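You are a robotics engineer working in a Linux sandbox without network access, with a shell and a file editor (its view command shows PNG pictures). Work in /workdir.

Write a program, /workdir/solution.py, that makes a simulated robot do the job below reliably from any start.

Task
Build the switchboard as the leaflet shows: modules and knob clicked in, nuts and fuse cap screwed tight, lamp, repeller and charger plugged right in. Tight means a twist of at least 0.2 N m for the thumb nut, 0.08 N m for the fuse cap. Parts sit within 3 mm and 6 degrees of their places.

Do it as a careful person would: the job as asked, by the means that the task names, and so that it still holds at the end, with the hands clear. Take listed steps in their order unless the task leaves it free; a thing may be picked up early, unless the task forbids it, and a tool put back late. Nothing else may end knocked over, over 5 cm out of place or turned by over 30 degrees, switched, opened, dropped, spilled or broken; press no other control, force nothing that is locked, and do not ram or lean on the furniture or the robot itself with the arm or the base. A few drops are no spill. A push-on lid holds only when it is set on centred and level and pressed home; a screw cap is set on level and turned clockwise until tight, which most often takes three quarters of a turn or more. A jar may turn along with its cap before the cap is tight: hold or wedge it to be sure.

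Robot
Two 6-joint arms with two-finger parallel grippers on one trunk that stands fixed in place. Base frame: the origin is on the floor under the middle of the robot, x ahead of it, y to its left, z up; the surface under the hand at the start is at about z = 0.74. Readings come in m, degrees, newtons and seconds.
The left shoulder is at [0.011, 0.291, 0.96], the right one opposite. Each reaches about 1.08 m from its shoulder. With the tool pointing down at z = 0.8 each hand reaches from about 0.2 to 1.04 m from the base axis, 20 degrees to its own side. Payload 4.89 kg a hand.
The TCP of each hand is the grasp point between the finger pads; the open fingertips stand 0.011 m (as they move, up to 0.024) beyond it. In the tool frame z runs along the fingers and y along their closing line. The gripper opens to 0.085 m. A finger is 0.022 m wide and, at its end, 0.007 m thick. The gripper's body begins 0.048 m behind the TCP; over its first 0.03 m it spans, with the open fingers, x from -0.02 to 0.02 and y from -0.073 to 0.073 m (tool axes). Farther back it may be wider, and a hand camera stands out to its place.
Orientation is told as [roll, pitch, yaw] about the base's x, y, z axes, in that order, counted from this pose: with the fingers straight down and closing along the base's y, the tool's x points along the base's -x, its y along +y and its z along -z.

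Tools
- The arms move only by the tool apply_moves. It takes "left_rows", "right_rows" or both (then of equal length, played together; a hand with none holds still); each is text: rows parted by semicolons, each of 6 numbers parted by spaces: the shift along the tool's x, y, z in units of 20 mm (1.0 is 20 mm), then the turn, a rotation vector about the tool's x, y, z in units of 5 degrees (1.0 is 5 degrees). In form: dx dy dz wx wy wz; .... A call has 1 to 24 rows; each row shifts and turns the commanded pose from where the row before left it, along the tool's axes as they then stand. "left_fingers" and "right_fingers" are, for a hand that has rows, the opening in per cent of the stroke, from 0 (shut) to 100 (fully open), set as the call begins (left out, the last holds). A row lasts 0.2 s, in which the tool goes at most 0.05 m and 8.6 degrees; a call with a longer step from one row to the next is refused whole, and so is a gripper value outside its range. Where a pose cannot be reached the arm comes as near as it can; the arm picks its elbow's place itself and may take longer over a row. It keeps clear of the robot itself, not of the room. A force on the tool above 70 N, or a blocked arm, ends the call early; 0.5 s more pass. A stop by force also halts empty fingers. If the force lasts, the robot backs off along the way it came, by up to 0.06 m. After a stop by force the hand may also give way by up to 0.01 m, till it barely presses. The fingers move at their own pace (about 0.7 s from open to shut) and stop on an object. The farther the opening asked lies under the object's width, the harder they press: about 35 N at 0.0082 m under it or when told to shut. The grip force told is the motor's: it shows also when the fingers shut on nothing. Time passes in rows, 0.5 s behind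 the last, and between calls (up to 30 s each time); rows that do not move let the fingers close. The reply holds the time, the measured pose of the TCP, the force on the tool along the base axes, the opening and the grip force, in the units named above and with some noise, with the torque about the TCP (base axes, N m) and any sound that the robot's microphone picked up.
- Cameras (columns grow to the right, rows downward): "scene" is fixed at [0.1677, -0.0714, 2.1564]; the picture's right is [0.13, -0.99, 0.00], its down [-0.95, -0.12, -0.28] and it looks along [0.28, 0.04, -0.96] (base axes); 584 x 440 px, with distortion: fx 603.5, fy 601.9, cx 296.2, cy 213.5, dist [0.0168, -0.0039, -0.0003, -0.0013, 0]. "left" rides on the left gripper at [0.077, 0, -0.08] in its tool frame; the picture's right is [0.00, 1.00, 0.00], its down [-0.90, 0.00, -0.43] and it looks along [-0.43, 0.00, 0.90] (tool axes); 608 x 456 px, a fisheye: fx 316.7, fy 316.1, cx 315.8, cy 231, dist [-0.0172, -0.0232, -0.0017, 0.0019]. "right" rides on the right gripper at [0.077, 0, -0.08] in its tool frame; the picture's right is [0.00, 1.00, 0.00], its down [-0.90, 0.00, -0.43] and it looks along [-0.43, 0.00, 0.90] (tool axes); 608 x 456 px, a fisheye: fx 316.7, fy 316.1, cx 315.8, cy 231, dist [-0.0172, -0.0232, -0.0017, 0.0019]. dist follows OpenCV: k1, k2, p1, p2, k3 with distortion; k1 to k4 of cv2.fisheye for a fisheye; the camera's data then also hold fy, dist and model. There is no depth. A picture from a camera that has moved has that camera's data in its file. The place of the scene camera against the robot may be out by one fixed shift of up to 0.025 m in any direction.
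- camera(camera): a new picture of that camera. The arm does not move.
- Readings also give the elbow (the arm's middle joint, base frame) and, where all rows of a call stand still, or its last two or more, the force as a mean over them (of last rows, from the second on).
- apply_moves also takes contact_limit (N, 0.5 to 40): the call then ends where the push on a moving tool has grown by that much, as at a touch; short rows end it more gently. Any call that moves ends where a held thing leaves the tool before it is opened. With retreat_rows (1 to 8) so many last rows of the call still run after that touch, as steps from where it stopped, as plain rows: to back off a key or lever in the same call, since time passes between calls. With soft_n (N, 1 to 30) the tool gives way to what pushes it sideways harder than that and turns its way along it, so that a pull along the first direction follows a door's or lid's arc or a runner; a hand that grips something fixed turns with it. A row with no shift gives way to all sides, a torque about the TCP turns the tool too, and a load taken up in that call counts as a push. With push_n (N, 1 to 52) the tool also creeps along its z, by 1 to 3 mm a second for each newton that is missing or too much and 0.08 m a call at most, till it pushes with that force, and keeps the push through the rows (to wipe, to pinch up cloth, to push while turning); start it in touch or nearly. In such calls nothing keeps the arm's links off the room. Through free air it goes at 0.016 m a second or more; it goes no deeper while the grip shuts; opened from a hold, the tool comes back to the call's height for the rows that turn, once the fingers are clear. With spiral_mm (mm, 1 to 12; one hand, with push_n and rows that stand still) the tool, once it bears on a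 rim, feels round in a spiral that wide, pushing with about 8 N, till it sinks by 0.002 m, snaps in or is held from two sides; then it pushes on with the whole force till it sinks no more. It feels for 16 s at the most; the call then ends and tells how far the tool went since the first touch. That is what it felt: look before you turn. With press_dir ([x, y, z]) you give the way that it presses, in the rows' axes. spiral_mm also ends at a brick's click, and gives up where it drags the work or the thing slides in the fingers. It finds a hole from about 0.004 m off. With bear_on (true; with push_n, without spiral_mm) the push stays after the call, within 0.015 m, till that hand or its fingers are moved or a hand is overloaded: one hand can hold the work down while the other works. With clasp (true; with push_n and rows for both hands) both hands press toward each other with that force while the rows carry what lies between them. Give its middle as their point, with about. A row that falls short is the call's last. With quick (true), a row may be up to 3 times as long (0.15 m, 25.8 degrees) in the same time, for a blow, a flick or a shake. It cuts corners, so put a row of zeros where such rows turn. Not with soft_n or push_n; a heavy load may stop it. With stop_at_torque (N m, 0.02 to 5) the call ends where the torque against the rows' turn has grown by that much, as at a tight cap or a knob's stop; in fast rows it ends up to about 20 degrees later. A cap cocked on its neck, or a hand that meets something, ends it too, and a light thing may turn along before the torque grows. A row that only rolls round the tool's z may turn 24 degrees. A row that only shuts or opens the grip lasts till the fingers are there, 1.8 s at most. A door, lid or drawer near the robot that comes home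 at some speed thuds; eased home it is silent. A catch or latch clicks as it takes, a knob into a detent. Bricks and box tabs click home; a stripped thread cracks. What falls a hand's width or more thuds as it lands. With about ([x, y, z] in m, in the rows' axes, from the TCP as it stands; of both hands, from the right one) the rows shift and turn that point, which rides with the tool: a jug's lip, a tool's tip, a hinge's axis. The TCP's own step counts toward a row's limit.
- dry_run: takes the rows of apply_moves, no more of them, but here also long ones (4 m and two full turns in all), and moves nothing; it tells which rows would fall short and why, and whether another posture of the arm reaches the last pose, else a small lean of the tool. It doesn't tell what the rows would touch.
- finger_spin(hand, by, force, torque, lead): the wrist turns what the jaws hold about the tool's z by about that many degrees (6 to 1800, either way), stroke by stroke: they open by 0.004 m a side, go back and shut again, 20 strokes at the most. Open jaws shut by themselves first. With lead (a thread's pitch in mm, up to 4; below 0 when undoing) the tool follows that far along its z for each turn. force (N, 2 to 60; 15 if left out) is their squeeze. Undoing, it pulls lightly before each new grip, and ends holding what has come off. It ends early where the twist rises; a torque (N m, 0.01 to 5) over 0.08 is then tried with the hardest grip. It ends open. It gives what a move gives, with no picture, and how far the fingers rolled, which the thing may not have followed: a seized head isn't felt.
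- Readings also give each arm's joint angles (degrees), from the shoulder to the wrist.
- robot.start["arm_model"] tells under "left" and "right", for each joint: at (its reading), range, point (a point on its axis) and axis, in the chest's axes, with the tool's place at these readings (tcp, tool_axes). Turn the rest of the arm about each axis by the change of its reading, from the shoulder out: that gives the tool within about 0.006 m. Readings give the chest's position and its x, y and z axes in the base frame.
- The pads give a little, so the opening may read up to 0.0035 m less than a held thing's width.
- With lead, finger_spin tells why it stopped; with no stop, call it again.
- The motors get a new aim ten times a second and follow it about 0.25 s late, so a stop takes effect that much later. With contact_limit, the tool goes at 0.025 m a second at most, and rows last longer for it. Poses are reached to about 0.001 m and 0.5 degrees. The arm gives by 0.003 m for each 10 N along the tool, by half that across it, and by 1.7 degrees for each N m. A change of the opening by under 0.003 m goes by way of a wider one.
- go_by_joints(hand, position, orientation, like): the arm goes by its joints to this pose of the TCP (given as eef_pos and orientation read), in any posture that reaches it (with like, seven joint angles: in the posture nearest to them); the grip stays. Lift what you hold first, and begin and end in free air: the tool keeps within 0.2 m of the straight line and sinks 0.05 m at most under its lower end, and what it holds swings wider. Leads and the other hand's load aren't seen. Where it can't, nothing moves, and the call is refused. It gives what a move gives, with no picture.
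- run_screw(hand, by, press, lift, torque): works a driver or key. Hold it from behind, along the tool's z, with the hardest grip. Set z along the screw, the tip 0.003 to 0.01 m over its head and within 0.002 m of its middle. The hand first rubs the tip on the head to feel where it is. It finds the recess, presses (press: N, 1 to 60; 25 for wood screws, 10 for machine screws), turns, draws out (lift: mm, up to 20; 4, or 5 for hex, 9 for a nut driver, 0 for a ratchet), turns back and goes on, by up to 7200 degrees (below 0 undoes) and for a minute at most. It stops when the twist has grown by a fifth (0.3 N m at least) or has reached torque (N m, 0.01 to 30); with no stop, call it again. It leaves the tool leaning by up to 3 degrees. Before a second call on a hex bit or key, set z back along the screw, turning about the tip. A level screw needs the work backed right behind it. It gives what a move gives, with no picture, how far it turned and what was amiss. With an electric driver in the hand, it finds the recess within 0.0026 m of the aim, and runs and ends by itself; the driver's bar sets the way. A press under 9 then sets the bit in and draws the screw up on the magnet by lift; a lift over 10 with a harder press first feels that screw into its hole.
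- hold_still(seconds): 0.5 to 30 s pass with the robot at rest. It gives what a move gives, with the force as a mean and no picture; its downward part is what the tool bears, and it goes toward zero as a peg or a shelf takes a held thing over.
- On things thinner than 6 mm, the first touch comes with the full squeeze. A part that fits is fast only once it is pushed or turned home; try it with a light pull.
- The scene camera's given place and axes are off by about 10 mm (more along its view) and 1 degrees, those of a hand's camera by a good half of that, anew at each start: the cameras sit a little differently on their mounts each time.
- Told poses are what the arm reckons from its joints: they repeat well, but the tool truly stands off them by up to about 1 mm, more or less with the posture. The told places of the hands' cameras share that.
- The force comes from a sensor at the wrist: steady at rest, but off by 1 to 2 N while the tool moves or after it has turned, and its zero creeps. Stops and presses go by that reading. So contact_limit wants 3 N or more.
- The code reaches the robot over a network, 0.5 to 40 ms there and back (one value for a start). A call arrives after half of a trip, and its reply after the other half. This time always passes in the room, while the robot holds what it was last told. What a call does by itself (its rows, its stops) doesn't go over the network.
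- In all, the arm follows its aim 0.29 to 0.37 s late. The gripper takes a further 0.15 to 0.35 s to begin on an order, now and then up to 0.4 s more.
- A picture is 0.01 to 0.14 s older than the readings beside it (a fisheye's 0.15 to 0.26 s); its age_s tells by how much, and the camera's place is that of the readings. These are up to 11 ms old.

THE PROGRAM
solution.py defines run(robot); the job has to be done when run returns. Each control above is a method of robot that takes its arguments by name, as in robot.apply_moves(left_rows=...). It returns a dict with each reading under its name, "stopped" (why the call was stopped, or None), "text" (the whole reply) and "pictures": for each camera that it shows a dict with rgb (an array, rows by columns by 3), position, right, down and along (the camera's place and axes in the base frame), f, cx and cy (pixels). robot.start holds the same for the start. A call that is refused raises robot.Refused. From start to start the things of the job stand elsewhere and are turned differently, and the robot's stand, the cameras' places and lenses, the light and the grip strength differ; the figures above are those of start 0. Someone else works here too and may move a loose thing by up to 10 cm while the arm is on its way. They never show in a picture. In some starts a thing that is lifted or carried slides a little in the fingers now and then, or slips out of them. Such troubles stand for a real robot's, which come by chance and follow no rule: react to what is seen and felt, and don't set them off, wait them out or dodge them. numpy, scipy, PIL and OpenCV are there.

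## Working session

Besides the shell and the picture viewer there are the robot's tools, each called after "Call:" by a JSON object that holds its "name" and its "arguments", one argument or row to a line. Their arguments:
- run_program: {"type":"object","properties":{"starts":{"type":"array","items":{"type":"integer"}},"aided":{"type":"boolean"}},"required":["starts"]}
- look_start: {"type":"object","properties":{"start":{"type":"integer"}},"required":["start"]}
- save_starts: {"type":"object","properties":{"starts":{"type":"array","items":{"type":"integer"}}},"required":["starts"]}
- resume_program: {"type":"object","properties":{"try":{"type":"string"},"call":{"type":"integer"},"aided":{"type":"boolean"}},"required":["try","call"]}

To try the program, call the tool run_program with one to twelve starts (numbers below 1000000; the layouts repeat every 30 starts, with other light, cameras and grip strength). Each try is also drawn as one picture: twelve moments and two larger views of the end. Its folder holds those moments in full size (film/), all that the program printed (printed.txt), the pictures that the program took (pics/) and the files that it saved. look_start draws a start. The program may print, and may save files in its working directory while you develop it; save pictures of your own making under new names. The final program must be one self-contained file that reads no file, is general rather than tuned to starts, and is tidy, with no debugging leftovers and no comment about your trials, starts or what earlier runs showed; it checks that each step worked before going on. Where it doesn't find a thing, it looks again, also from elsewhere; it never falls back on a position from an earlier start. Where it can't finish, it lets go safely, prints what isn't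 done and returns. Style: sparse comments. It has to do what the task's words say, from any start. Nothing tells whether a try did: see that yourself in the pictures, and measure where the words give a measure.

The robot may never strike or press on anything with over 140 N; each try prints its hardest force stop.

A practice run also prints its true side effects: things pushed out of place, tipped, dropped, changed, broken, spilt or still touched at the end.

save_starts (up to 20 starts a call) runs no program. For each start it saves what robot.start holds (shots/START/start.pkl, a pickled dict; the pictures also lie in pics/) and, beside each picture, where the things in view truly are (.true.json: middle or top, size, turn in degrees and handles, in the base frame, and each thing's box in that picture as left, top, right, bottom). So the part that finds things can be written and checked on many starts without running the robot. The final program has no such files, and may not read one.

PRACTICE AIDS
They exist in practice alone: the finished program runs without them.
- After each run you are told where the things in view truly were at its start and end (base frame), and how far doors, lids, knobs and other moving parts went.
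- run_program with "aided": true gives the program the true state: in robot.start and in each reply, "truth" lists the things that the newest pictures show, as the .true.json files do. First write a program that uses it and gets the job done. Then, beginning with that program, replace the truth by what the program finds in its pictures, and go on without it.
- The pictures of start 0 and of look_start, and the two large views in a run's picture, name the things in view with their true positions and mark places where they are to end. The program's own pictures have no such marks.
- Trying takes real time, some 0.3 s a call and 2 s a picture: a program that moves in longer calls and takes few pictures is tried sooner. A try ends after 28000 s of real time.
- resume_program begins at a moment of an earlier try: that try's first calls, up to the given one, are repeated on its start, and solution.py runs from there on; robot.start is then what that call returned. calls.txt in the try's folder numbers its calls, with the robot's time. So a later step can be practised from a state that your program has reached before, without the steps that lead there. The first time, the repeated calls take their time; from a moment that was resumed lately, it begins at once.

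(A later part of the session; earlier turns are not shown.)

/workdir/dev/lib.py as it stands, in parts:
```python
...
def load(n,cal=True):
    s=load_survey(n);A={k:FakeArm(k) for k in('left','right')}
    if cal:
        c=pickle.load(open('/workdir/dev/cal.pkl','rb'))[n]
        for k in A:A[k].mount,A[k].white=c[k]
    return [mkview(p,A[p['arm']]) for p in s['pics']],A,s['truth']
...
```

```bash
cd /workdir && cat src/cc_find.py; ls runs/033_start88
```

```text
# ---------------------------------------------------------------- finding things

LOOSE_FIT = (20, 12, 6, 3), (10, 10, 8, 4, 4, 4)
ROUGH_FIT = (12, 8, 5, 3), (5, 5, 5, 10, 10, 10)


def beyond_tray(things, points):
    """How far points lie outside the tray's outline; below 0 inside it."""
    return min(((np.abs(apply(inverse(t.pose), points)) - t.shape.solids[0].high)[..., :2].max(-1)
                for t in things if t.kind is TRAY), default=np.ones(np.shape(points)[:-1]))


def on_ground(things, points, floor=0.0):
    """Points set down on the bench or the tray, or on a floor so high above the bench."""
    points = np.array(points)
    points[..., 2] = BENCH_Z + np.maximum(floor, TRAY_THICK * MM * (beyond_tray(things, points) < 0))
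    return points


def best_views(views, point, count):
    """The views that show a point from near by and from high enough."""
    ring = point + 0.015 * np.array([EX, -EX, EY, -EY])
    merits = [(sample(v.free, v.project(ring)[None]).mean() - 0.4) * (unit(v.eye - point)[2] - 0.4) ** 0.5
              / norm(v.eye - point) if unit(v.eye - point)[2] > 0.5 else 0 for v in views]
    return [views[i] for i in np.argsort(merits)[::-1][:count] if merits[i] > 0]


def unexplained(view, things):
    """The pixels of a view that none of the things accounts for."""
    taken = np.zeros(view.free.shape, np.uint8)
    for thing in things:
        for solid in thing.shape.solids * (thing.kind is not TRAY):
            rows, columns = np.nonzero(view.cover(apply(thing.pose, solid.edges[:, :3])))
            if thing.kind is LEAFLET:
                same = np.isfinite(first_depth([thing], view.eye, view.rays(np.c_[columns, rows])))
            else:
                same = view.votes(view.image[rows, columns])[:, solid.colour] > -0.5
            taken[rows[same], columns[same]] = 1
    return view.free * (1 - cv2.dilate(taken, np.ones((3, 3), np.uint8)))


def likely_spots(kinds, views, masks, xs, ys, floor, count, any_way):
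    """Where the views show most of these kinds' colours."""
    kind = min(kinds, key=lambda k: k.shape.radius)
    colours = list({c for k in kinds for c in k.skin_colours} - {WOOD, ANY, *(() if any_way else (WHITE, DARK))}
                   | {kind.colour})
    size = kind.shape.radius * (0.45 if kind.large else 0.25) / (xs[1] - xs[0])
    spots = plane(xs, ys, BENCH_Z + floor + 0.004 + min(0.03, 0.8 * kind.shape.corners[:, 2].max()))
    total, weight = 0.0, 0.02
    for view in views:
        uv = view.project(spots)
        share = unit(view.eye - spots)[..., 2] ** 6
        total += share * sample(masks[view], uv) * view.votes_at(uv)[..., colours].max(-1).clip(0)
        weight += share * sample(view.free, uv)
    level = ndimage.gaussian_filter(total / weight, size)
    peaks = (level == ndimage.maximum_filter(level, int(3 * size) + 2)) & (level > (0.06 if kind.large else 0.15))
    return spots[peaks][np.argsort(-level[peaks])[:count]]


def match(kind, poses, views, masks, spot, span):
    """Slides each pose of a kind about a spot on the ground. Gives its best sum of votes (mm2) and place."""
    steps = int(span / kind.cell)
    points = np.einsum('oij,pj->opi', poses[:, :3, :3], kind.skin, optimize=True) + poses[:, None, :3, 3]
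    origin = spot - EZ * points[0, :, 2].min()
    middle = origin[2]
    points = (points + origin).astype(np.float32)
    colours = np.unique(kind.skin_colours)
    scores = 0.0
    for view in views:
        eye = view.eye.astype(np.float32)
        scale = np.float32(middle - eye[2]) / np.minimum(points[..., 2] - eye[2], 0.55 * (middle - eye[2]))
        cells = np.rint((eye[:2] - spot[:2] + (points[..., :2] - eye[:2]) * scale[..., None]) / kind.cell).astype(int)
        half = min(np.abs(cells).max(), 40)
        size = 2 * half + 1
        cells = cells.clip(-half, half) + half
        nearest = np.zeros(len(poses) * size * size, int)
        np.maximum.at(nearest, ((np.arange(len(poses))[:, None] * size + cells[..., 0]) * size + cells[..., 1]).ravel(),
                      ((scale * 1e5).astype(int) * 16 + kind.skin_colours).ravel())
        stencils = (nearest.reshape(len(poses), 1, -1) % 16 == colours[:, None]).astype(np.float32)
        line = np.arange(-half - steps, half + steps + 1) * kind.cell
        uv = view.project(plane(spot[0] + line, spot[1] + line, middle))
        votes = view.votes_at(uv)[..., colours] * sample(masks[view], uv)[..., None]
        windows = np.lib.stride_tricks.sliding_window_view(votes, (size, size), (0, 1))
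        scores += stencils.reshape(len(poses), -1) @ windows.reshape((2 * steps + 1) ** 2, -1).T
    places = (np.array(np.divmod(scores.argmax(1), 2 * steps + 1)).T - steps) * kind.cell
    return [(score * (kind.cell / MM) ** 2 / len(views), shift(*place) @ shift(*origin) @ T)
            for score, place, T in zip(scores.max(1), places, poses)]


def judge(thing, views, others):
    """The sum (mm2 a view) and the mean of the votes for a thing's colours where it should show."""
    if thing.kind is FUSE and not isinstance(views[0], Change):
        axis = apply(thing.pose, np.outer(np.arange(2, 25, 2), EZ) * MM)[None]
        speck, free = np.concatenate([[sample(m, v.project(axis))[0] for m in specks(v, others)] for v in views], 1)
        total = speck.clip(0, 0.5) @ free * 2 + 0.6 * (thing.foot > BENCH_Z + 12 * MM)
        return total, total / (free.sum() + 1)
    total = area = 0.0
    for view in views:
        reach = norm(thing.centre - view.eye)
        uv = view.project(apply(thing.pose, thing.kind.skin))
        low, high = uv.min(0).clip(0, view.free.shape[::-1]), uv.max(0).clip(0, view.free.shape[::-1])
        pitch = max(1.0, np.sqrt(np.prod(high - low) / (12000 if thing.kind.large else 2500)))
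        uv = plane(*(np.arange(a, b + pitch, pitch) for a, b in zip(low, high)), 0)[..., :2]
        free = sample(view.free, uv) > 0.9
        rays, votes = view.rays(uv[free]), view.votes_at(uv)[free]
        depth, which, _ = thing.shape.cast(apply(inverse(thing.pose), view.eye), rays @ thing.pose[:3, :3])
        hit = np.flatnonzero(which >= 0)
        hit = hit[first_depth([t for t in others if t.kind is not TRAY], view.eye, rays[hit]) > depth[hit] + MM]
        colours = np.full(free.shape, NOTHING)
        colours[free] = thing.shape.colours[which]
        mixed = ndimage.maximum_filter(colours, 3) > ndimage.minimum_filter(colours, 3, mode='constant', cval=NOTHING)
        sizes = np.where(mixed[free][hit], 0.3, 1) * (pitch * reach / view.focal[0] / MM) ** 2
        total += votes[hit, colours[free][hit]] @ sizes
        area += sizes.sum()
    return total / len(views), total / (area + 20)


def refine(thing, views, others, reaches=(8, 5, 3), spread=(4, 4, 3, 6, 6, 8)):
    """Fits a thing to the views, and notes how well it does."""
    thing.pose, thing.support = fit(thing.shape, thing.pose, views, spread, reaches, others)
    total, thing.likeness = judge(thing, views, others)
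    thing.merit = total * (0.2 + thing.support)
    return thing


def plausible(thing):
    return min(thing.likeness, thing.support) > 0.35 and thing.likeness + thing.support > 1.05


def tell_from_twin(thing, views, others):
    """Turns a thing round if its few telling marks speak for that."""
    def edges(T):
        found = [e for view in views if (e := Edges(view, thing.shape, T, 3, others)).count]
        return sum(e.length @ ((e.strength * np.exp(-0.25 * e.offset ** 2)).max(1) - 0.3) for e in found)

    def dark_mouth(T):
        rim, total = thing.shape.solids[-1].corners, 0.0
        for view in views:
            facing = T[:3, 2] @ unit(T[:3, 3] - view.eye)
            uv = view.project(apply(T, [0.6 * rim, rim + 1.3 * MM * unit(rim)]))
            if facing > 0.2 and sample(view.free, uv).min() > 0.9:
                inner, outer = sample(view.image, uv).mean(-1) + 3
                total += facing * (np.log(np.percentile(outer, 30) / np.percentile(inner, 20)) - 0.22)
        return total

    if thing.kind.twin is not None:
        thing.pose = max(thing.pose, thing.pose @ thing.kind.twin, key=dark_mouth if thing.kind in (KNOB, CAP) else edges)


def guesses(kinds, views, masks, others, spots, span, any_way=False):
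    """The things of these kinds that might rest near the spots, the likeliest first."""
    large = kinds[0].large
    rough = []
    for kind, spot in itertools.product(kinds, spots if views else ()):
        for poses in kind.tumbles if any_way else kind.rests:
            found = sorted(match(kind, poses, views, masks, spot, span), key=lambda f: -f[0])
            other = [f for f in found if abs(wrap(gap(f[1], found[0][1])[1], 180 if len(poses) < 24 else 360)) > 50]
            rough += [(score, Thing(kind, T)) for score, T in found[:1] + other[:1]]
    rough.sort(key=lambda r: -r[0])
    if any_way and not large:
        rough = list(itertools.islice((r for r in rough if not any(overlap(r[1], t, 3 * MM) for t in others)), 25))
    style = LOOSE_FIT if large else ROUGH_FIT if any_way else ()
    fine = [refine(thing, views, others, *style) for score, thing in rough[:25 if any_way else 7]
            if score > 0.7 * rough[0][0] > 0]
    return sorted(fine, key=lambda t: -t.merit)


def lines(low, high, pitch):
    return [np.arange(a + 0.01, b - 0.01, pitch) for a, b in zip(low, high)]


def find(kinds, views, others, low, high, any_way=False):
    """Looks all over the views for one thing of each listed kind."""
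    wanted, found = list(kinds), []
    for colour in (CREAM, GREY, WOOD, RED, GREEN, YELLOW, BRASS, WHITE, BLUE, DARK):
        tried = []
        while group := list(dict.fromkeys(k for k in wanted if k.colour == colour)):
            known = others + found
            masks = {view: unexplained(view, known) for view in views}
            count = sum(k.colour == colour for k in wanted) + 4
            pitch, span, shown = (0.008, 0.1, 5) if group[0].large else (0.004, 0.025, 4)
            spots = [s for s in likely_spots(group, views, masks, *lines(low, high, pitch), 0, count, any_way)
                     if all(norm(s - t) > 0.006 for t in tried)]
            tried += spots
            things = [t for s in spots for t in
                      guesses(group, best_views(views, s, shown), masks, known, [on_ground(known, s)], span, any_way)]
            for thing in sorted(filter(plausible, things), key=lambda t: -t.merit):
                inside = min(np.r_[thing.centre[:2] - low, high - thing.centre[:2]]) > 0.015
                if thing.kind in wanted and inside and not any(overlap(thing, t) for t in others + found):
                    wanted.remove(thing.kind)
                    found.append(thing)
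            if len(known) == len(others + found):
                break
    if FUSE in wanted:
        found += find_fuse(views, others + found, *lines(low, high, 0.0015))[:1]
    return found


def find_fallen(kind, views, others, low, high, hints):
    """Looks for a thing that may lie any way up and at any height. hints are poses worth trying."""
    masks = {view: view.free for view in views}
    pitch, span = (0.008, 0.08) if kind.large else (0.002, 0.02)
    spots = [on_ground(others, spot, floor) for floor in np.arange(0, 0.085, 0.025 if kind.large else 0.01)
             for spot in likely_spots([kind], views, masks, *lines(low, high, pitch), floor, 2, True)]
    spots += [spot + (0.2 - drop) * EZ for spot in spots
              if (drop := first_depth(others, spot + 0.2 * EZ, -EZ[None])[0]) < 1]
    found = guesses([kind], views, masks, others, spots, span, True)
    found += [refine(Thing(kind, T), views, others, *ROUGH_FIT) for T in hints]
    found = [refine(t, views, others, (5, 3)) for t in found]
    return max((t for t in found if t.likeness > 0.33 and t.support > 0.55 and borne(t, others)),
               key=lambda t: t.merit * t.support, default=None)


def depths(a, b):
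    return -b.shape.distance(apply(inverse(b.pose) @ a.pose, a.kind.skin))


def overlap(a, b, deeper=0.0):
    return b.kind is not TRAY and (depths(a, b) > deeper).mean() > 0.1


def borne(thing, others):
    """Whether a thing lies on something, and not deep in it."""
    depth = max(BENCH_Z - thing.foot, *(depths(thing, t).max() for t in others))
    return depth > (-0.025 if thing.kind.large else -0.004) and not any(overlap(thing, t, 2 * MM) for t in others)


def specks(view, things):
    """How much each pixel is grey and unlike all round it, and which pixels no known thing covers."""
    level = np.log(view.image / view.arm.white.astype(np.float32) + 0.03)
    light, warmth = level.mean(-1), cv2.GaussianBlur(level[..., 0] - level[..., 1], (0, 0), 1)
    looks = np.array([light / 0.1, warmth / 0.02])
    radius = 0.014 * view.focal[0] / (view.eye[2] - BENCH_Z)
    ring = [np.roll(looks, (round(radius * np.cos(a)), round(radius * np.sin(a))), (1, 2)) - looks
            for a in np.arange(24) * np.pi / 12]
    contrast = np.inf
    for a, b in zip(ring, ring[1:] + ring[:1]):
        share = np.clip((a * (a - b)).sum(0) / (((a - b) ** 2).sum(0) + 1e-6), 0, 1)
        contrast = np.minimum(contrast, ((a + share * (b - a)) ** 2).sum(0))
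    grey = (np.abs(warmth - 0.08) < 0.17) & (light > -1.2)
    uv = plane(*(np.arange(0.5, size, 2) for size in light.shape), 0)[..., 1::-1]
    rays = view.rays(uv.reshape(-1, 2))
    height = view.eye[2] + rays[:, 2] * np.minimum(first_depth(things, view.eye, rays), 9)
    covered = cv2.resize((height > BENCH_Z + 10 * MM).reshape(uv.shape[:2]).astype(np.uint8), light.shape[::-1])
    return contrast / (contrast + 1) * grey, view.free * (1 - cv2.dilate(covered, np.ones((5, 5), np.uint8)))


def find_fuse(views, others, xs, ys):
    """The places where the specks of all views line up as a standing or lying fuse, the likeliest first."""
    maps = [specks(view, others) for view in views]
    feet = on_ground(others, plane(xs, ys, 0))

    def layer(height):
        total = weight = 0.0
        for view, (speck, free) in zip(views, maps):
            uv = view.project(feet + height * MM * EZ)
            share = sample(free, uv) * unit(view.eye - feet)[..., 2].clip(0.45, 0.8) ** 4
            total, weight = total + share * sample(speck, uv), weight + share
        level = (total / (weight + 0.4)).astype(np.float32)
        return level - cv2.GaussianBlur(level, (0, 0), 8 * MM / (xs[1] - xs[0]))

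    layers = [layer(height) for height in (3, 10, 17, 24)]
    poses, scores = [np.eye(4)], [np.mean(layers, 0)]
    for yaw in range(0, 180, 15):
        poses.append(shift(z=3 * MM) @ turn(EZ, yaw) @ turn(EY, 90) @ shift(*-FUSE.shape.centre))
        along = [ndimage.shift(layers[0], poses[-1][:2, 2] * step * MM / (xs[1] - xs[0]), order=1)
                 for step in (-19, 19, -10, -5, 0, 5, 10)]
        scores.append(np.mean(along[2:], 0) - np.mean(along[:2], 0).clip(0))
    best = np.max(scores, 0)
    peaks = np.argwhere((best == ndimage.maximum_filter(best, 15)) & (best > 0.15))
    found = []
    for i, j in sorted(peaks, key=lambda p: -best[tuple(p)])[:12]:
        fuse = Thing(FUSE, shift(*feet[i, j]) @ poses[np.argmax([s[i, j] for s in scores])])
        room = min(t.shape.distance(apply(inverse(t.pose), fuse.centre)) for t in others if t.kind is not TRAY)
        if room > 0:
            seen = best_views(views, fuse.centre, 4)
            fuse.pose, support = fit(fuse.shape, fuse.pose, seen, (2, 2, 1, 1, 1, 5), (4, 3), others)
            if fuse.tilt > 45:  # a long edge fits as well further along
                support -= 0.6 * max(fit(fuse.shape, fuse.pose @ shift(z=s * 0.025), seen, [0.3] * 6, [3], others)[1]
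                                     for s in SIDES)
            fuse.merit = best[i, j] * np.clip(support, 0, 0.75) ** 2 * min(1, 0.5 + room / 0.04)
            found.append(fuse)
    return sorted((t for t in found if t.merit > 0.06), key=lambda t: -t.merit)


def seen_votes(views, points, colour):
    """The mean vote of the views for a colour at each point, and whether any of them shows it."""
    total = weight = 0.0
    for view in views:
        uv = view.project(points)
        share = sample(view.free, uv) * unit(view.eye - points)[..., 2] ** 2
        total, weight = total + share * view.votes_at(uv)[..., colour], weight + share
    return total / (weight + 0.02), weight > 0.1


def find_leaflet(views, others):
    """Slides the leaflet's white margin over the bench."""
    foot = [(-72, y, 10) for y in np.linspace(-205, 205, 16)]
    margin = foot + [(-75 + 0.577 * z, s * 206, z + 6) for z in (15, 35, 55, 75) for s in SIDES]
    around = [(-88, y, 0) for _, y, _ in foot] + [(x, s * 222, 0) for x in (-75, -70, -65) for s in SIDES]
    spots = plane(np.arange(0.6, 1.15, 0.004), np.arange(-0.4, 0.4, 0.005), BENCH_Z).reshape(-1, 1, 3)
    score = sum(seen_votes(views, spots + np.array(points) * MM, colour)[0].sum(1)
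                for points, colour in ((margin, WHITE), (around, BENCH)))
    leaflet = Thing(LEAFLET, shift(*spots[score.argmax(), 0]))
    return refine(leaflet, views, others, (12, 6, 3), (10, 10, 0.3, 0.1, 0.1, 3))


def bench_ends(views, low, high):
    """Draws in the limits of the bench to where the views show it to end in the dark."""
    lines = [np.arange(a - 0.03, b + 0.03, 0.003) for a, b in zip(low, high)]
    dark, seen = seen_votes(views, plane(*lines, BENCH_Z), DARK)
    low, high = low.copy(), high.copy()
    for axis, line in enumerate(lines):
        beyond = line[((dark > 0) & seen).sum(1 - axis) > 0.6 * seen.sum(1 - axis) + 10]
        low[axis] = beyond[beyond < line.mean()].max(initial=low[axis])
        high[axis] = beyond[beyond > line.mean()].min(initial=high[axis])
    return low, high
calls.txt
chk.pkl
falls.pkl
film
film.png
log.txt
pics
pics.pkl
printed.txt
solution.py
```

```bash
cd /workdir && grep -n -v "^# at\|^# fit\|^# refine" runs/033_start88/log.txt | cut -c1-260 | sed -n 1,70p; cat dev/harness.py | head -120
```

```text
1:1 t3 l  {'left_fingers': 100.0, 'left_rows': 10} p[675.8  -0.2 994.7] o[0.0, 13.3, -0.1] F[0.7, 0.5, 0.0] M[-0.06, 0.09, -0.01] w85.1 g0.1 
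2:2 camera {'camera': 'left'} pic 0
3:3 t6 l  {'left_fingers': 100.0, 'left_rows': 13} p[676.  320.7 994.7] o[0.0, 13.3, -0.1] F[0.0, 0.0, 0.2] M[0.0, -0.02, -0.02] w85.1 g0.0 
4:4 camera {'camera': 'left'} pic 1
5:5 t8 l  {'left_fingers': 100.0, 'left_rows': 10} p[456.5 318.5 995.5] o[-0.2, 13.8, -0.1] F[0.1, 0.1, -0.4] M[-0.01, 0.02, -0.02] w85.1 g0.1 
6:6 camera {'camera': 'left'} pic 2
7:7 t12 l  {'left_fingers': 100.0, 'left_rows': 12} p[457.3   0.9 993.5] o[0.1, 13.6, 0.3] F[0.4, 0.5, 0.1] M[-0.07, 0.04, 0.0] w85.1 g0.0 
8:8 camera {'camera': 'left'} pic 3
9:9 t19 l  {'left_fingers': 100.0, 'left_rows': 21} p[568.3  64.2 904.1] o[-0.2, -4.4, -127.8] F[-2.0, -1.3, 0.3] M[0.18, -0.36, 0.01] w85.1 g0.0 
10:10 camera {'camera': 'left'} pic 4
11:11 t23 l  {'left_fingers': 100.0, 'left_rows': 16} p[522.5  59.9 904.2] o[0.0, -4.8, -38.3] F[-0.3, -0.1, 0.5] M[0.02, -0.05, 0.02] w85.1 g0.1 
12:12 camera {'camera': 'left'} pic 5
13:13 t27 l  {'left_fingers': 100.0, 'left_rows': 16} p[527.8  14.1 903.9] o[0.2, -4.6, 52.0] F[0.9, 0.6, 0.8] M[-0.09, 0.19, 0.02] w85.1 g0.1 
14:14 camera {'camera': 'left'} pic 6
15:#  fit calibrate [6, 5, 4, 0, 1, 2, 3] -0.9 3.9 -0.0 -0.1 0.1 0.0 s0.79
16:#  fit calibrate [6, 5, 4, 0, 1, 2, 3] 0.0 0.0 0.0 -0.1 0.1 0.0 s0.79
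17:15 t33 l  {'left_rows': 18} p[ 398.6  500.4 1048.6] o[-0.2, 0.0, 0.2] F[0.2, -0.6, 0.2] M[0.07, 0.03, 0.0] w85.1 g0.0 
18:16 t35 r  {'right_fingers': 100.0, 'right_rows': 8} p[ 419.4 -399.6  936.7] o[-0.2, 11.3, 0.0] F[0.2, 0.0, -0.1] M[0.01, 0.03, 0.01] w85.1 g0.0 
19:17 camera {'camera': 'right'} pic 7
20:18 t38 r  {'right_fingers': 100.0, 'right_rows': 9} p[ 609.1 -400.4  936.1] o[0.2, 11.6, 0.1] F[0.1, 0.1, 0.0] M[-0.01, 0.01, 0.01] w85.1 g0.1 
21:19 camera {'camera': 'right'} pic 8
22:20 t40 r  {'right_fingers': 100.0, 'right_rows': 10} p[ 812.5 -400.3  945. ] o[0.0, 3.5, 0.0] F[-0.5, -0.1, 0.0] M[0.02, -0.07, 0.01] w85.1 g0.1 
23:21 camera {'camera': 'right'} pic 9
24:22 t43 r  {'right_fingers': 100.0, 'right_rows': 10} p[ 812.4 -200.3  945.3] o[0.0, 3.5, 0.0] F[-0.3, -0.5, 0.1] M[0.06, -0.03, 0.01] w85.1 g0.1 
25:23 camera {'camera': 'right'} pic 10
26:24 t45 r  {'right_fingers': 100.0, 'right_rows': 10} p[ 609.1 -199.8  937.4] o[0.1, 11.6, 0.0] F[-0.3, 0.2, 0.3] M[-0.05, -0.05, 0.01] w85.1 g0.1 
27:25 camera {'camera': 'right'} pic 11
28:26 t48 r  {'right_fingers': 100.0, 'right_rows': 9} p[ 420.1 -199.5  936.3] o[0.1, 11.6, 0.0] F[-0.2, -0.2, 0.2] M[0.02, -0.02, 0.01] w85.1 g0.1 
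29:27 camera {'camera': 'right'} pic 12
30:28 t52 r  {'right_fingers': 100.0, 'right_rows': 12} p[524.1  65.9 902. ] o[0.3, -4.6, -46.6] F[1.6, 0.0, 0.6] M[0.0, 0.26, 0.03] w85.1 g0.1 
31:29 camera {'camera': 'right'} pic 13
32:30 t55 r  {'right_fingers': 100.0, 'right_rows': 16} p[522.9  20.2 903.3] o[-0.1, -4.1, 43.7] F[-2.0, -0.3, 0.1] M[0.03, -0.31, -0.04] w85.1 g0.0 
33:31 camera {'camera': 'right'} pic 14
34:32 t59 r  {'right_fingers': 100.0, 'right_rows': 16} p[568.5  18.6 903. ] o[-0.1, -4.5, 133.6] F[-5.0, -0.8, -0.7] M[0.1, -0.81, -0.16] w85.1 g0.2 
35:33 camera {'camera': 'right'} pic 15
36:#  fit calibrate [15, 14, 13, 7, 8, 9, 10, 11, 12] 0.4 0.1 0.0 -0.0 -0.0 -0.0 s0.80
37:#  fit calibrate [15, 14, 13, 7, 8, 9, 10, 11, 12] -0.1 0.0 -0.0 -0.0 -0.0 -0.0 s0.80
38:34 t66 r  {'right_rows': 21} p[ 400.4 -339.5 1050.2] o[-0.1, 0.3, 0.2] F[-0.3, 0.1, -0.1] M[-0.01, -0.05, 0.01] w85.1 g0.1 
39:# leaflet 902.6 30.1 739.7 -0.3 -0.0 0.2
40:# box 546.5 42.7 740.0 0.0 0.0 13.4
41:# cover 718.2 337.2 761.3 -0.2 0.1 86.9
42:# grid 492.7 346.4 759.9 -8.6 5.9 121.9
43:# parts tray 642.9 -265.7 739.7 0.0 -0.1 0.0
44:# red socket 687.9 -245.2 746.9 -0.5 0.5 90.0
45:# repeller 818.0 -223.9 756.0 -0.2 0.5 89.2
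46:# lamp 766.3 -179.7 764.6 -0.9 -0.8 90.1
47:# thumb nut 531.7 -134.3 748.5 -3.1 -0.4 1.8
48:# thumb nut 481.5 -215.9 746.8 48.3 0.7 -90.0
49:# white socket 706.7 -133.8 748.1 0.3 -0.2 77.5
50:# switch 594.2 -134.7 747.9 0.4 -2.5 0.1
51:# switch 603.3 -200.1 748.5 -1.3 1.5 89.6
52:# pilot light 603.4 -287.5 748.0 -0.8 0.1 89.8
53:# fuse module 603.2 -244.0 748.2 -0.7 1.2 89.5
54:# dimmer 624.8 -331.5 747.9 -0.3 0.2 65.3
55:# switch 1049.0 -368.6 742.3 1.4 24.6 1.8
56:# knob 710.7 -383.7 748.6 1.3 1.1 -2.8
57:# black socket 688.0 -320.3 747.0 -0.7 0.7 89.9
58:# charger 797.2 -414.3 751.4 92.4 1.3 55.8
59:# fuse cap 522.5 -315.6 748.9 -0.5 -0.5 -0.3
60:# fuse 520.7 -356.5 748.2 0.1 -0.2 -0.2
61:# STEP 0 grid
62:CHK s0 34
63:35 t87 l  {'left_fingers': 100.0, 'left_rows': 16} p[ 449.8   30.1 1014.8] o[0.0, -4.4, 7.0] F[0.3, -0.1, 0.2] M[0.01, 0.08, 0.01] w85.1 g0.1 
64:36 camera {'camera': 'left'} pic 16
65:37 t91 l  {'left_fingers': 100.0, 'left_rows': 16} p[ 534.8  139.7 1016.2] o[0.2, -4.5, -82.6] F[-1.5, -1.0, 0.4] M[0.14, -0.26, 0.03] w85.1 g0.2 
66:38 camera {'camera': 'left'} pic 17
67:#  fit sight_box [16, 17] -0.5 -0.1 -0.1 -0.0 0.0 0.1 s0.76
68:39 t96 l  {'left_fingers': 100.0, 'left_rows': 19} p[462.  324.5 896.7] o[0.1, -4.3, 35.0] F[0.9, 0.3, 0.4] M[-0.05, 0.17, 0.01] w85.1 g0.2 
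69:40 camera {'camera': 'left'} pic 18
70:41 t100 l  {'left_fingers': 100.0, 'left_rows': 16} p[470.5 377.3 897.3] o[0.1, -4.4, -54.4] F[-0.9, -0.6, 0.4] M[0.08, -0.16, 0.03] w85.1 g0.0 
import pickle as _pk, time as _time, base64 as _b64, traceback as _tb
np.set_printoptions(precision=2,suppress=True,linewidth=170)
STATE=None;STRICT=False
#STATE
KN={k.name:k for k in list(globals().values()) if isinstance(k,Kind)}
PICS=[];CHK={};LOGF=open('log.txt','w')
def six(T):return np.r_[T[:3,3]*1e3,Rotation.from_matrix(T[:3,:3]).as_euler('xyz',degrees=True)]
class Spy:
    place=None
    def __init__(s,r):
        s.r=r;s.n=STATE['n'] if STATE else 0;s.start=STATE['start'] if STATE else r.start;s.truth=None;s.loud=False;s.Refused=r.Refused
    def __getattr__(s,name):
        def f(**k):
            o=getattr(s.r,name)(**k);s.n+=1
            if o.get('truth'):s.truth=o['truth']
            h=k.get('hand') or ('left' if 'left_rows' in k else 'right')
            if name!='camera':
                extra=[l for l in o['text'].split('\n') if l.strip() and not l.startswith(('clock','left_','right_','chest','stops so')) and 'joints allow' not in l]
                line=f"{s.n} t{o['clock']:.0f} {h[0]} {name if name!='apply_moves' else ''} { {a:(b.count(';')+1 if 'rows' in a else np.round(b,2).tolist()) for a,b in k.items() if a!='hand'} } p{np.array(o[h+'_eef_pos'])*1e3} o{o[h+'_orientation']} F{o[h+'_force']} M{o[h+'_torque']} w{o[h+'_grip_width']*1e3:.1f} g{o[h+'_finger_force']} {extra or ''}"
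            else:line=f'{s.n} camera {k} pic {len(PICS)}'
            print(line,file=LOGF,flush=True)
            if s.loud:print(line)
            return o
        return f
_look=Arm.look
def _l(arm):
    v=_look(arm);p={k:x for k,x in v.picture.items() if k!='rgb'};p.update(tool=arm.tool.copy(),arm=arm.name,width=arm.width,call=arm.robot.n,mount=arm.mount,white=arm.white,truth=arm.robot.truth,
      things=[(t.kind.name,arm.tool@arm.hold if t is arm.held else t.pose.copy()) for t in JOB.bench.things],held=JOB.bench.things.index(arm.held) if arm.held else None);v.number=len(PICS);PICS.append(p);return v
Arm.look=_l
def checkpoint(name):
    j=JOB;st={k:v for k,v in j.robot.start.items() if k not in('truth',)};st['pictures']={c:{k:v for k,v in p.items() if k!='rgb'} for c,p in st['pictures'].items()}
    CHK[name]=dict(n=j.robot.n,start=st,things=[(t.kind.name,{k:copy.deepcopy(v) for k,v in vars(t).items() if k not in('kind','shape','tried')}) for t in j.bench.things],lim=(j.bench.low,j.bench.high),done={STEPS.index(s):j.bench.things.index(t) for s,t in j.done.items()},
        arms={a.name:({k:copy.deepcopy(v) for k,v in vars(a).items() if k not in('robot','held','reply','lost')},j.bench.things.index(a.held) if a.held else None) for a in(j.left,j.right)})
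    print('CHK',name,j.robot.n,file=LOGF,flush=True)
def begin(robot):
    global JOB,SPY
    SPY=Spy(robot);JOB=j=Job(SPY)
    if STATE:
        for n,d in STATE['things']:t=Thing(KN[n],d['pose']);vars(t).update(d);j.bench.things.append(t)
        j.bench.low,j.bench.high=STATE['lim'];j.done={STEPS[s]:j.bench.things[t] for s,t in STATE['done'].items()}
        for a in(j.left,j.right):d,h=STATE['arms'][a.name];vars(a).update(d);a.held=None if h is None else j.bench.things[h]
    return j
def note(*a):print('#',*a,file=LOGF,flush=True)
def f1(v):return ' '.join('%.1f'%x for x in v)
def wrapm(C,name,after=None,before=None):
    f=getattr(C,name)
    def g(*a,**k):
        if before:before(*a,**k)
        t0=_time.process_time();r=f(*a,**k)
        if after:after(r,*a,**k)
        if _time.process_time()-t0>20 and name in('plan','detour','review'):note('slow',name,round(_time.process_time()-t0))
        return r
    setattr(C,name,g)
import sys as _sys
_fit=fit
def fit(shape,start,views,*a,**k):
    T,s=_fit(shape,start,views,*a,**k);c=_sys._getframe(1).f_code.co_name
    if c in('check_hold','sight_box','take_aim','calibrate'):
        ax=k.get('axes');ax=start if ax is None else pose(ax[:3,:3],start[:3,3]);note(' fit',c,[v.number for v in views],f1(six(inverse(ax)@T@inverse(start)@ax)),'s%.2f'%s)
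    return T,s
_refine=refine
def refine(t,views,*a,**k):
    P=t.pose;_refine(t,views,*a,**k);c=_sys._getframe(1).f_code.co_name
    if c in('study','grip','sits'):note(' refine',c,t.kind.name,[v.number for v in views],f1(six(inverse(P)@t.pose)),'s%.2f l%.2f'%(t.support,t.likeness))
    return t
EVENTS=[]
def event(s):EVENTS.append(f'{SPY.n}:{s}');note('EVENT',s)
def _plan(p,*a):note(' plan',p and ('cost %.2f lean %.0f w%s slack %s/%s'%(p.cost,angle(p.grasp.pose[:3,2],-EZ),p.grasp.width,p.slack,p.leaving_slack),f1(six(p.grasp.pose)),f1(six(p.place))))
wrapm(Bench,'plan',_plan)
wrapm(Bench,'detour',lambda r,b,arm,t,p:event('detour '+t.kind.name+' FAILS'*(not r)))
wrapm(Job,'attempt',before=lambda j,arm,s:(note('STEP',STEPS.index(s),s.kind.name),checkpoint(f's{STEPS.index(s)}') if f's{STEPS.index(s)}' not in CHK else 0))
wrapm(Job,'recover',before=lambda j,arm:event('TROUBLE '+str(_sys.exc_info()[1])[:110]))
wrapm(Job,'insert',lambda r,j,arm,s,p:(note(' insert',r,'clicked'*arm.clicked,f1(six(inverse(p)@arm.tool@arm.hold))),r or event('no entry '+s.kind.name)),lambda j,arm,s,p:setattr(SPY,'place',(arm,p)))
_co=Job.attempt
def _att(j,arm,s,N=collections.Counter()):
    N[s]+=1
    if len(EVENTS)>2 and len({e.split(':')[1] for e in EVENTS[-3:]})==1 and 'TROUBLE' in EVENTS[-1]:raise RuntimeError('same trouble thrice')
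    if any('not to be found' in e for e in EVENTS[-1:]) and STRICT:raise RuntimeError('not found thrice')
    return _co(j,arm,s)
Job.attempt=_att
import warnings;warnings.simplefilter('ignore',UserWarning)
wrapm(Job,'let_go',before=lambda *a:setattr(SPY,'place',None))
wrapm(Job,'prod',lambda r,j,arm,t:event('prod %s -> %d'%(t.kind.name,j.left.clicks+j.right.clicks)))
wrapm(Job,'sits',lambda r,j,t,*a:r or event('does not sit '+t.kind.name))
wrapm(Lookout,'review',lambda r,j,arm,p:event('review %s -> %d things'%(f1(p*1e3),len(j.bench.things))))
wrapm(Lookout,'study',lambda r,j,arm,t:note(' study',t.kind.name,f1(six(t.pose))) if r else event('gone '+t.kind.name))
_ff=find_fallen
def find_fallen(kind,views,others,low,high,hints):
    t=_ff(kind,views,others,low,high,hints);FALLS.append(dict(kind=kind.name,views=[v.number for v in views],before=[v.number for v in JOB.noted[0]],then=JOB.noted[1],hints=hints,things=[(t.kind.name,t.pose,t.seat) for t in others],found=t and t.pose,n=SPY.n))
    event('on box %s %s'%([v.number for v in views],t and f1(six(inverse(JOB.bench.the(BOX).pose)@t.pose))+' s%d l%d'%(100*t.support,100*t.likeness)));return t
FALLS=[]
wrapm(Lookout,'survey',lambda r,j:[note(t.kind.name,f1(six(t.pose))) for t in j.bench.things])
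wrapm(Arm,'read',lambda r,arm,*a:SPY.place and arm is SPY.place[0] and note('   at',f1(six(inverse(SPY.place[1])@arm.tool@arm.hold))))
_run=run
def main(j):
    global Job
    if STATE:j.survey=lambda:None
    J=Job;Job=lambda r:j
    try:_run(j.robot)
    finally:Job=J
def run(robot):
    t0=_time.time();j=begin(robot)
    try:main(j)
    except Exception:print(_tb.format_exc()[-900:] if 'thrice' not in _tb.format_exc()[-40:] else 'thrice')
    checkpoint('end');print('calls',SPY.n,'pics',len(PICS),'real %.0f cpu %.0f'%(_time.time()-t0,_time.process_time()),len(EVENTS),'events','MB',__import__('resource').getrusage(0).ru_maxrss//1024)
    _pk.dump(CHK,open('chk.pkl','wb'));_pk.dump(FALLS,open('falls.pkl','wb'))
    _pk.dump(PICS,open('pics.pkl','wb'))
```

```bash
cd /workdir && python - <<'E'
import pickle,glob,numpy as np
for f in sorted(glob.glob('runs/0[23]*_start*/chk.pkl')):
    try:
        c=pickle.load(open(f,'rb'))
        k=list(c)[0]; lf=[d['pose'][:3,3] for n,d in c[k]['things'] if n=='leaflet'][0]
        print(f[5:-8],c[k]['lim'][0].round(3),c[k]['lim'][1].round(3),lf[:2].round(3), round(c[k]['lim'][1][0]-lf[0],3), round(c[k]['lim'][0][1]-lf[1],3))
    except Exception as e: pass
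E
python dev/pv.py 033_start88 3 9 10 8 7n 0n 1n
```

```text
020_start11 [ 0.305 -0.574] [1.1 0.6] [1.008 0.047] 0.092 -0.621
021_start11 [ 0.305 -0.574] [1.1 0.6] [1.008 0.047] 0.092 -0.621
022_start11 [ 0.305 -0.574] [1.1 0.6] [1.008 0.047] 0.092 -0.621
023_start11 [ 0.305 -0.574] [1.1 0.6] [1.008 0.047] 0.092 -0.621
023_start25 [ 0.254 -0.577] [1.1 0.6] [0.951 0.034] 0.149 -0.611
023_start6 [ 0.203 -0.628] [1.031 0.596] [ 0.9   -0.017] 0.131 -0.611
024_start11 [ 0.305 -0.574] [1.1 0.6] [1.008 0.047] 0.092 -0.621
024_start25 [ 0.254 -0.577] [1.1 0.6] [0.951 0.034] 0.149 -0.611
024_start3 [ 0.203 -0.676] [1.1   0.557] [ 0.896 -0.061] 0.204 -0.615
024_start4 [ 0.203 -0.58 ] [1.1 0.6] [0.895 0.033] 0.205 -0.613
024_start6 [ 0.203 -0.628] [1.031 0.596] [ 0.9   -0.017] 0.131 -0.611
025_start0 [ 0.206 -0.574] [1.1 0.6] [0.907 0.017] 0.193 -0.591
025_start12 [ 0.206 -0.679] [1.1   0.548] [ 0.903 -0.079] 0.197 -0.6
025_start16 [ 0.206 -0.676] [1.034 0.6  ] [ 0.906 -0.129] 0.128 -0.547
025_start25 [ 0.254 -0.577] [1.1 0.6] [0.95  0.033] 0.15 -0.61
025_start5 [ 0.254 -0.622] [1.1   0.596] [ 0.948 -0.014] 0.152 -0.608
026_start0 [ 0.206 -0.574] [1.1 0.6] [0.907 0.017] 0.193 -0.591
026_start12 [ 0.206 -0.679] [1.1   0.548] [ 0.903 -0.079] 0.197 -0.6
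026_start16 [ 0.206 -0.676] [1.034 0.6  ] [ 0.905 -0.129] 0.129 -0.547
026_start25 [ 0.254 -0.577] [1.1 0.6] [0.95  0.033] 0.15 -0.61
028_start31 [ 0.206 -0.679] [1.1   0.545] [ 0.901 -0.072] 0.199 -0.607
028_start32 [ 0.206 -0.58 ] [1.067 0.6  ] [0.901 0.025] 0.166 -0.605
028_start37 [ 0.305 -0.574] [1.1 0.6] [1.006 0.032] 0.094 -0.606
028_start38 [ 0.206 -0.673] [1.1   0.548] [ 0.897 -0.068] 0.203 -0.605
028_start39 [ 0.206 -0.577] [1.1 0.6] [ 0.9   -0.034] 0.2 -0.543
028_start40 [ 0.305 -0.577] [1.1 0.6] [1.012 0.056] 0.088 -0.633
028_start44 [ 0.305 -0.574] [1.1 0.6] [1.006 0.003] 0.094 -0.577
028_start45 [ 0.203 -0.577] [1.043 0.6  ] [0.894 0.07 ] 0.149 -0.647
028_start48 [ 0.203 -0.577] [1.028 0.6  ] [0.909 0.087] 0.119 -0.664
028_start49 [ 0.254 -0.577] [1.1 0.6] [0.946 0.033] 0.154 -0.61
028_start51 [ 0.206 -0.619] [1.031 0.596] [0.909 0.013] 0.122 -0.632
028_start52 [ 0.254 -0.58 ] [1.1 0.6] [0.955 0.048] 0.145 -0.628
029_start50 [ 0.203 -0.58 ] [1.1 0.6] [0.911 0.045] 0.189 -0.625
030_start11 [ 0.305 -0.574] [1.1 0.6] [1.009 0.047] 0.091 -0.621
030_start16 [ 0.206 -0.676] [1.034 0.6  ] [ 0.906 -0.13 ] 0.128 -0.546
030_start3 [ 0.203 -0.676] [1.1   0.548] [ 0.896 -0.061] 0.204 -0.615
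030_start4 [ 0.206 -0.58 ] [1.1 0.6] [0.895 0.033] 0.205 -0.613
030_start5 [ 0.254 -0.625] [1.1   0.596] [ 0.947 -0.015] 0.153 -0.61
030_start56 [ 0.206 -0.67 ] [1.1   0.548] [ 0.906 -0.055] 0.194 -0.615
030_start57 [ 0.206 -0.577] [1.1 0.6] [0.915 0.035] 0.185 -0.612
030_start6 [ 0.203 -0.628] [1.031 0.596] [ 0.901 -0.016] 0.13 -0.612
031_start32 [ 0.206 -0.58 ] [1.067 0.6  ] [0.898 0.034] 0.169 -0.614
031_start49 [ 0.254 -0.577] [1.1 0.6] [0.945 0.033] 0.155 -0.61
031_start54 [ 0.206 -0.574] [1.1 0.6] [0.901 0.021] 0.199 -0.595
032_start33 [ 0.206 -0.682] [1.1   0.548] [ 0.903 -0.069] 0.197 -0.613
032_start34 [ 0.206 -0.577] [1.067 0.6  ] [0.897 0.033] 0.17 -0.61
032_start36 [ 0.206 -0.625] [1.1   0.596] [ 0.903 -0.02 ] 0.197 -0.605
032_start73 [ 0.203 -0.574] [1.1 0.6] [0.908 0.051] 0.192 -0.625
032_start76 [ 0.203 -0.67 ] [1.031 0.548] [ 0.908 -0.129] 0.123 -0.541
032_start77 [ 0.206 -0.574] [1.1 0.6] [0.907 0.018] 0.193 -0.592
032_start80 [ 0.206 -0.577] [1.031 0.6  ] [0.91  0.046] 0.121 -0.623
032_start83 [ 0.203 -0.577] [1.1 0.6] [0.897 0.035] 0.203 -0.612
033_start105 [ 0.206 -0.574] [1.1 0.6] [0.897 0.068] 0.203 -0.642
033_start49 [ 0.254 -0.577] [1.1 0.6] [0.945 0.033] 0.155 -0.61
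033_start62 [ 0.203 -0.574] [1.046 0.6  ] [0.901 0.034] 0.145 -0.608
033_start67 [ 0.305 -0.577] [1.1 0.6] [1.01  0.026] 0.09 -0.603
033_start83 [ 0.203 -0.577] [1.1 0.6] [0.898 0.034] 0.202 -0.611
033_start86 [ 0.206 -0.676] [1.1   0.548] [ 0.905 -0.054] 0.195 -0.622
033_start88 [ 0.206 -0.574] [1.1 0.6] [0.903 0.03 ] 0.197 -0.604
033_start89 [ 0.254 -0.625] [1.1   0.596] [ 0.954 -0.009] 0.146 -0.616
```

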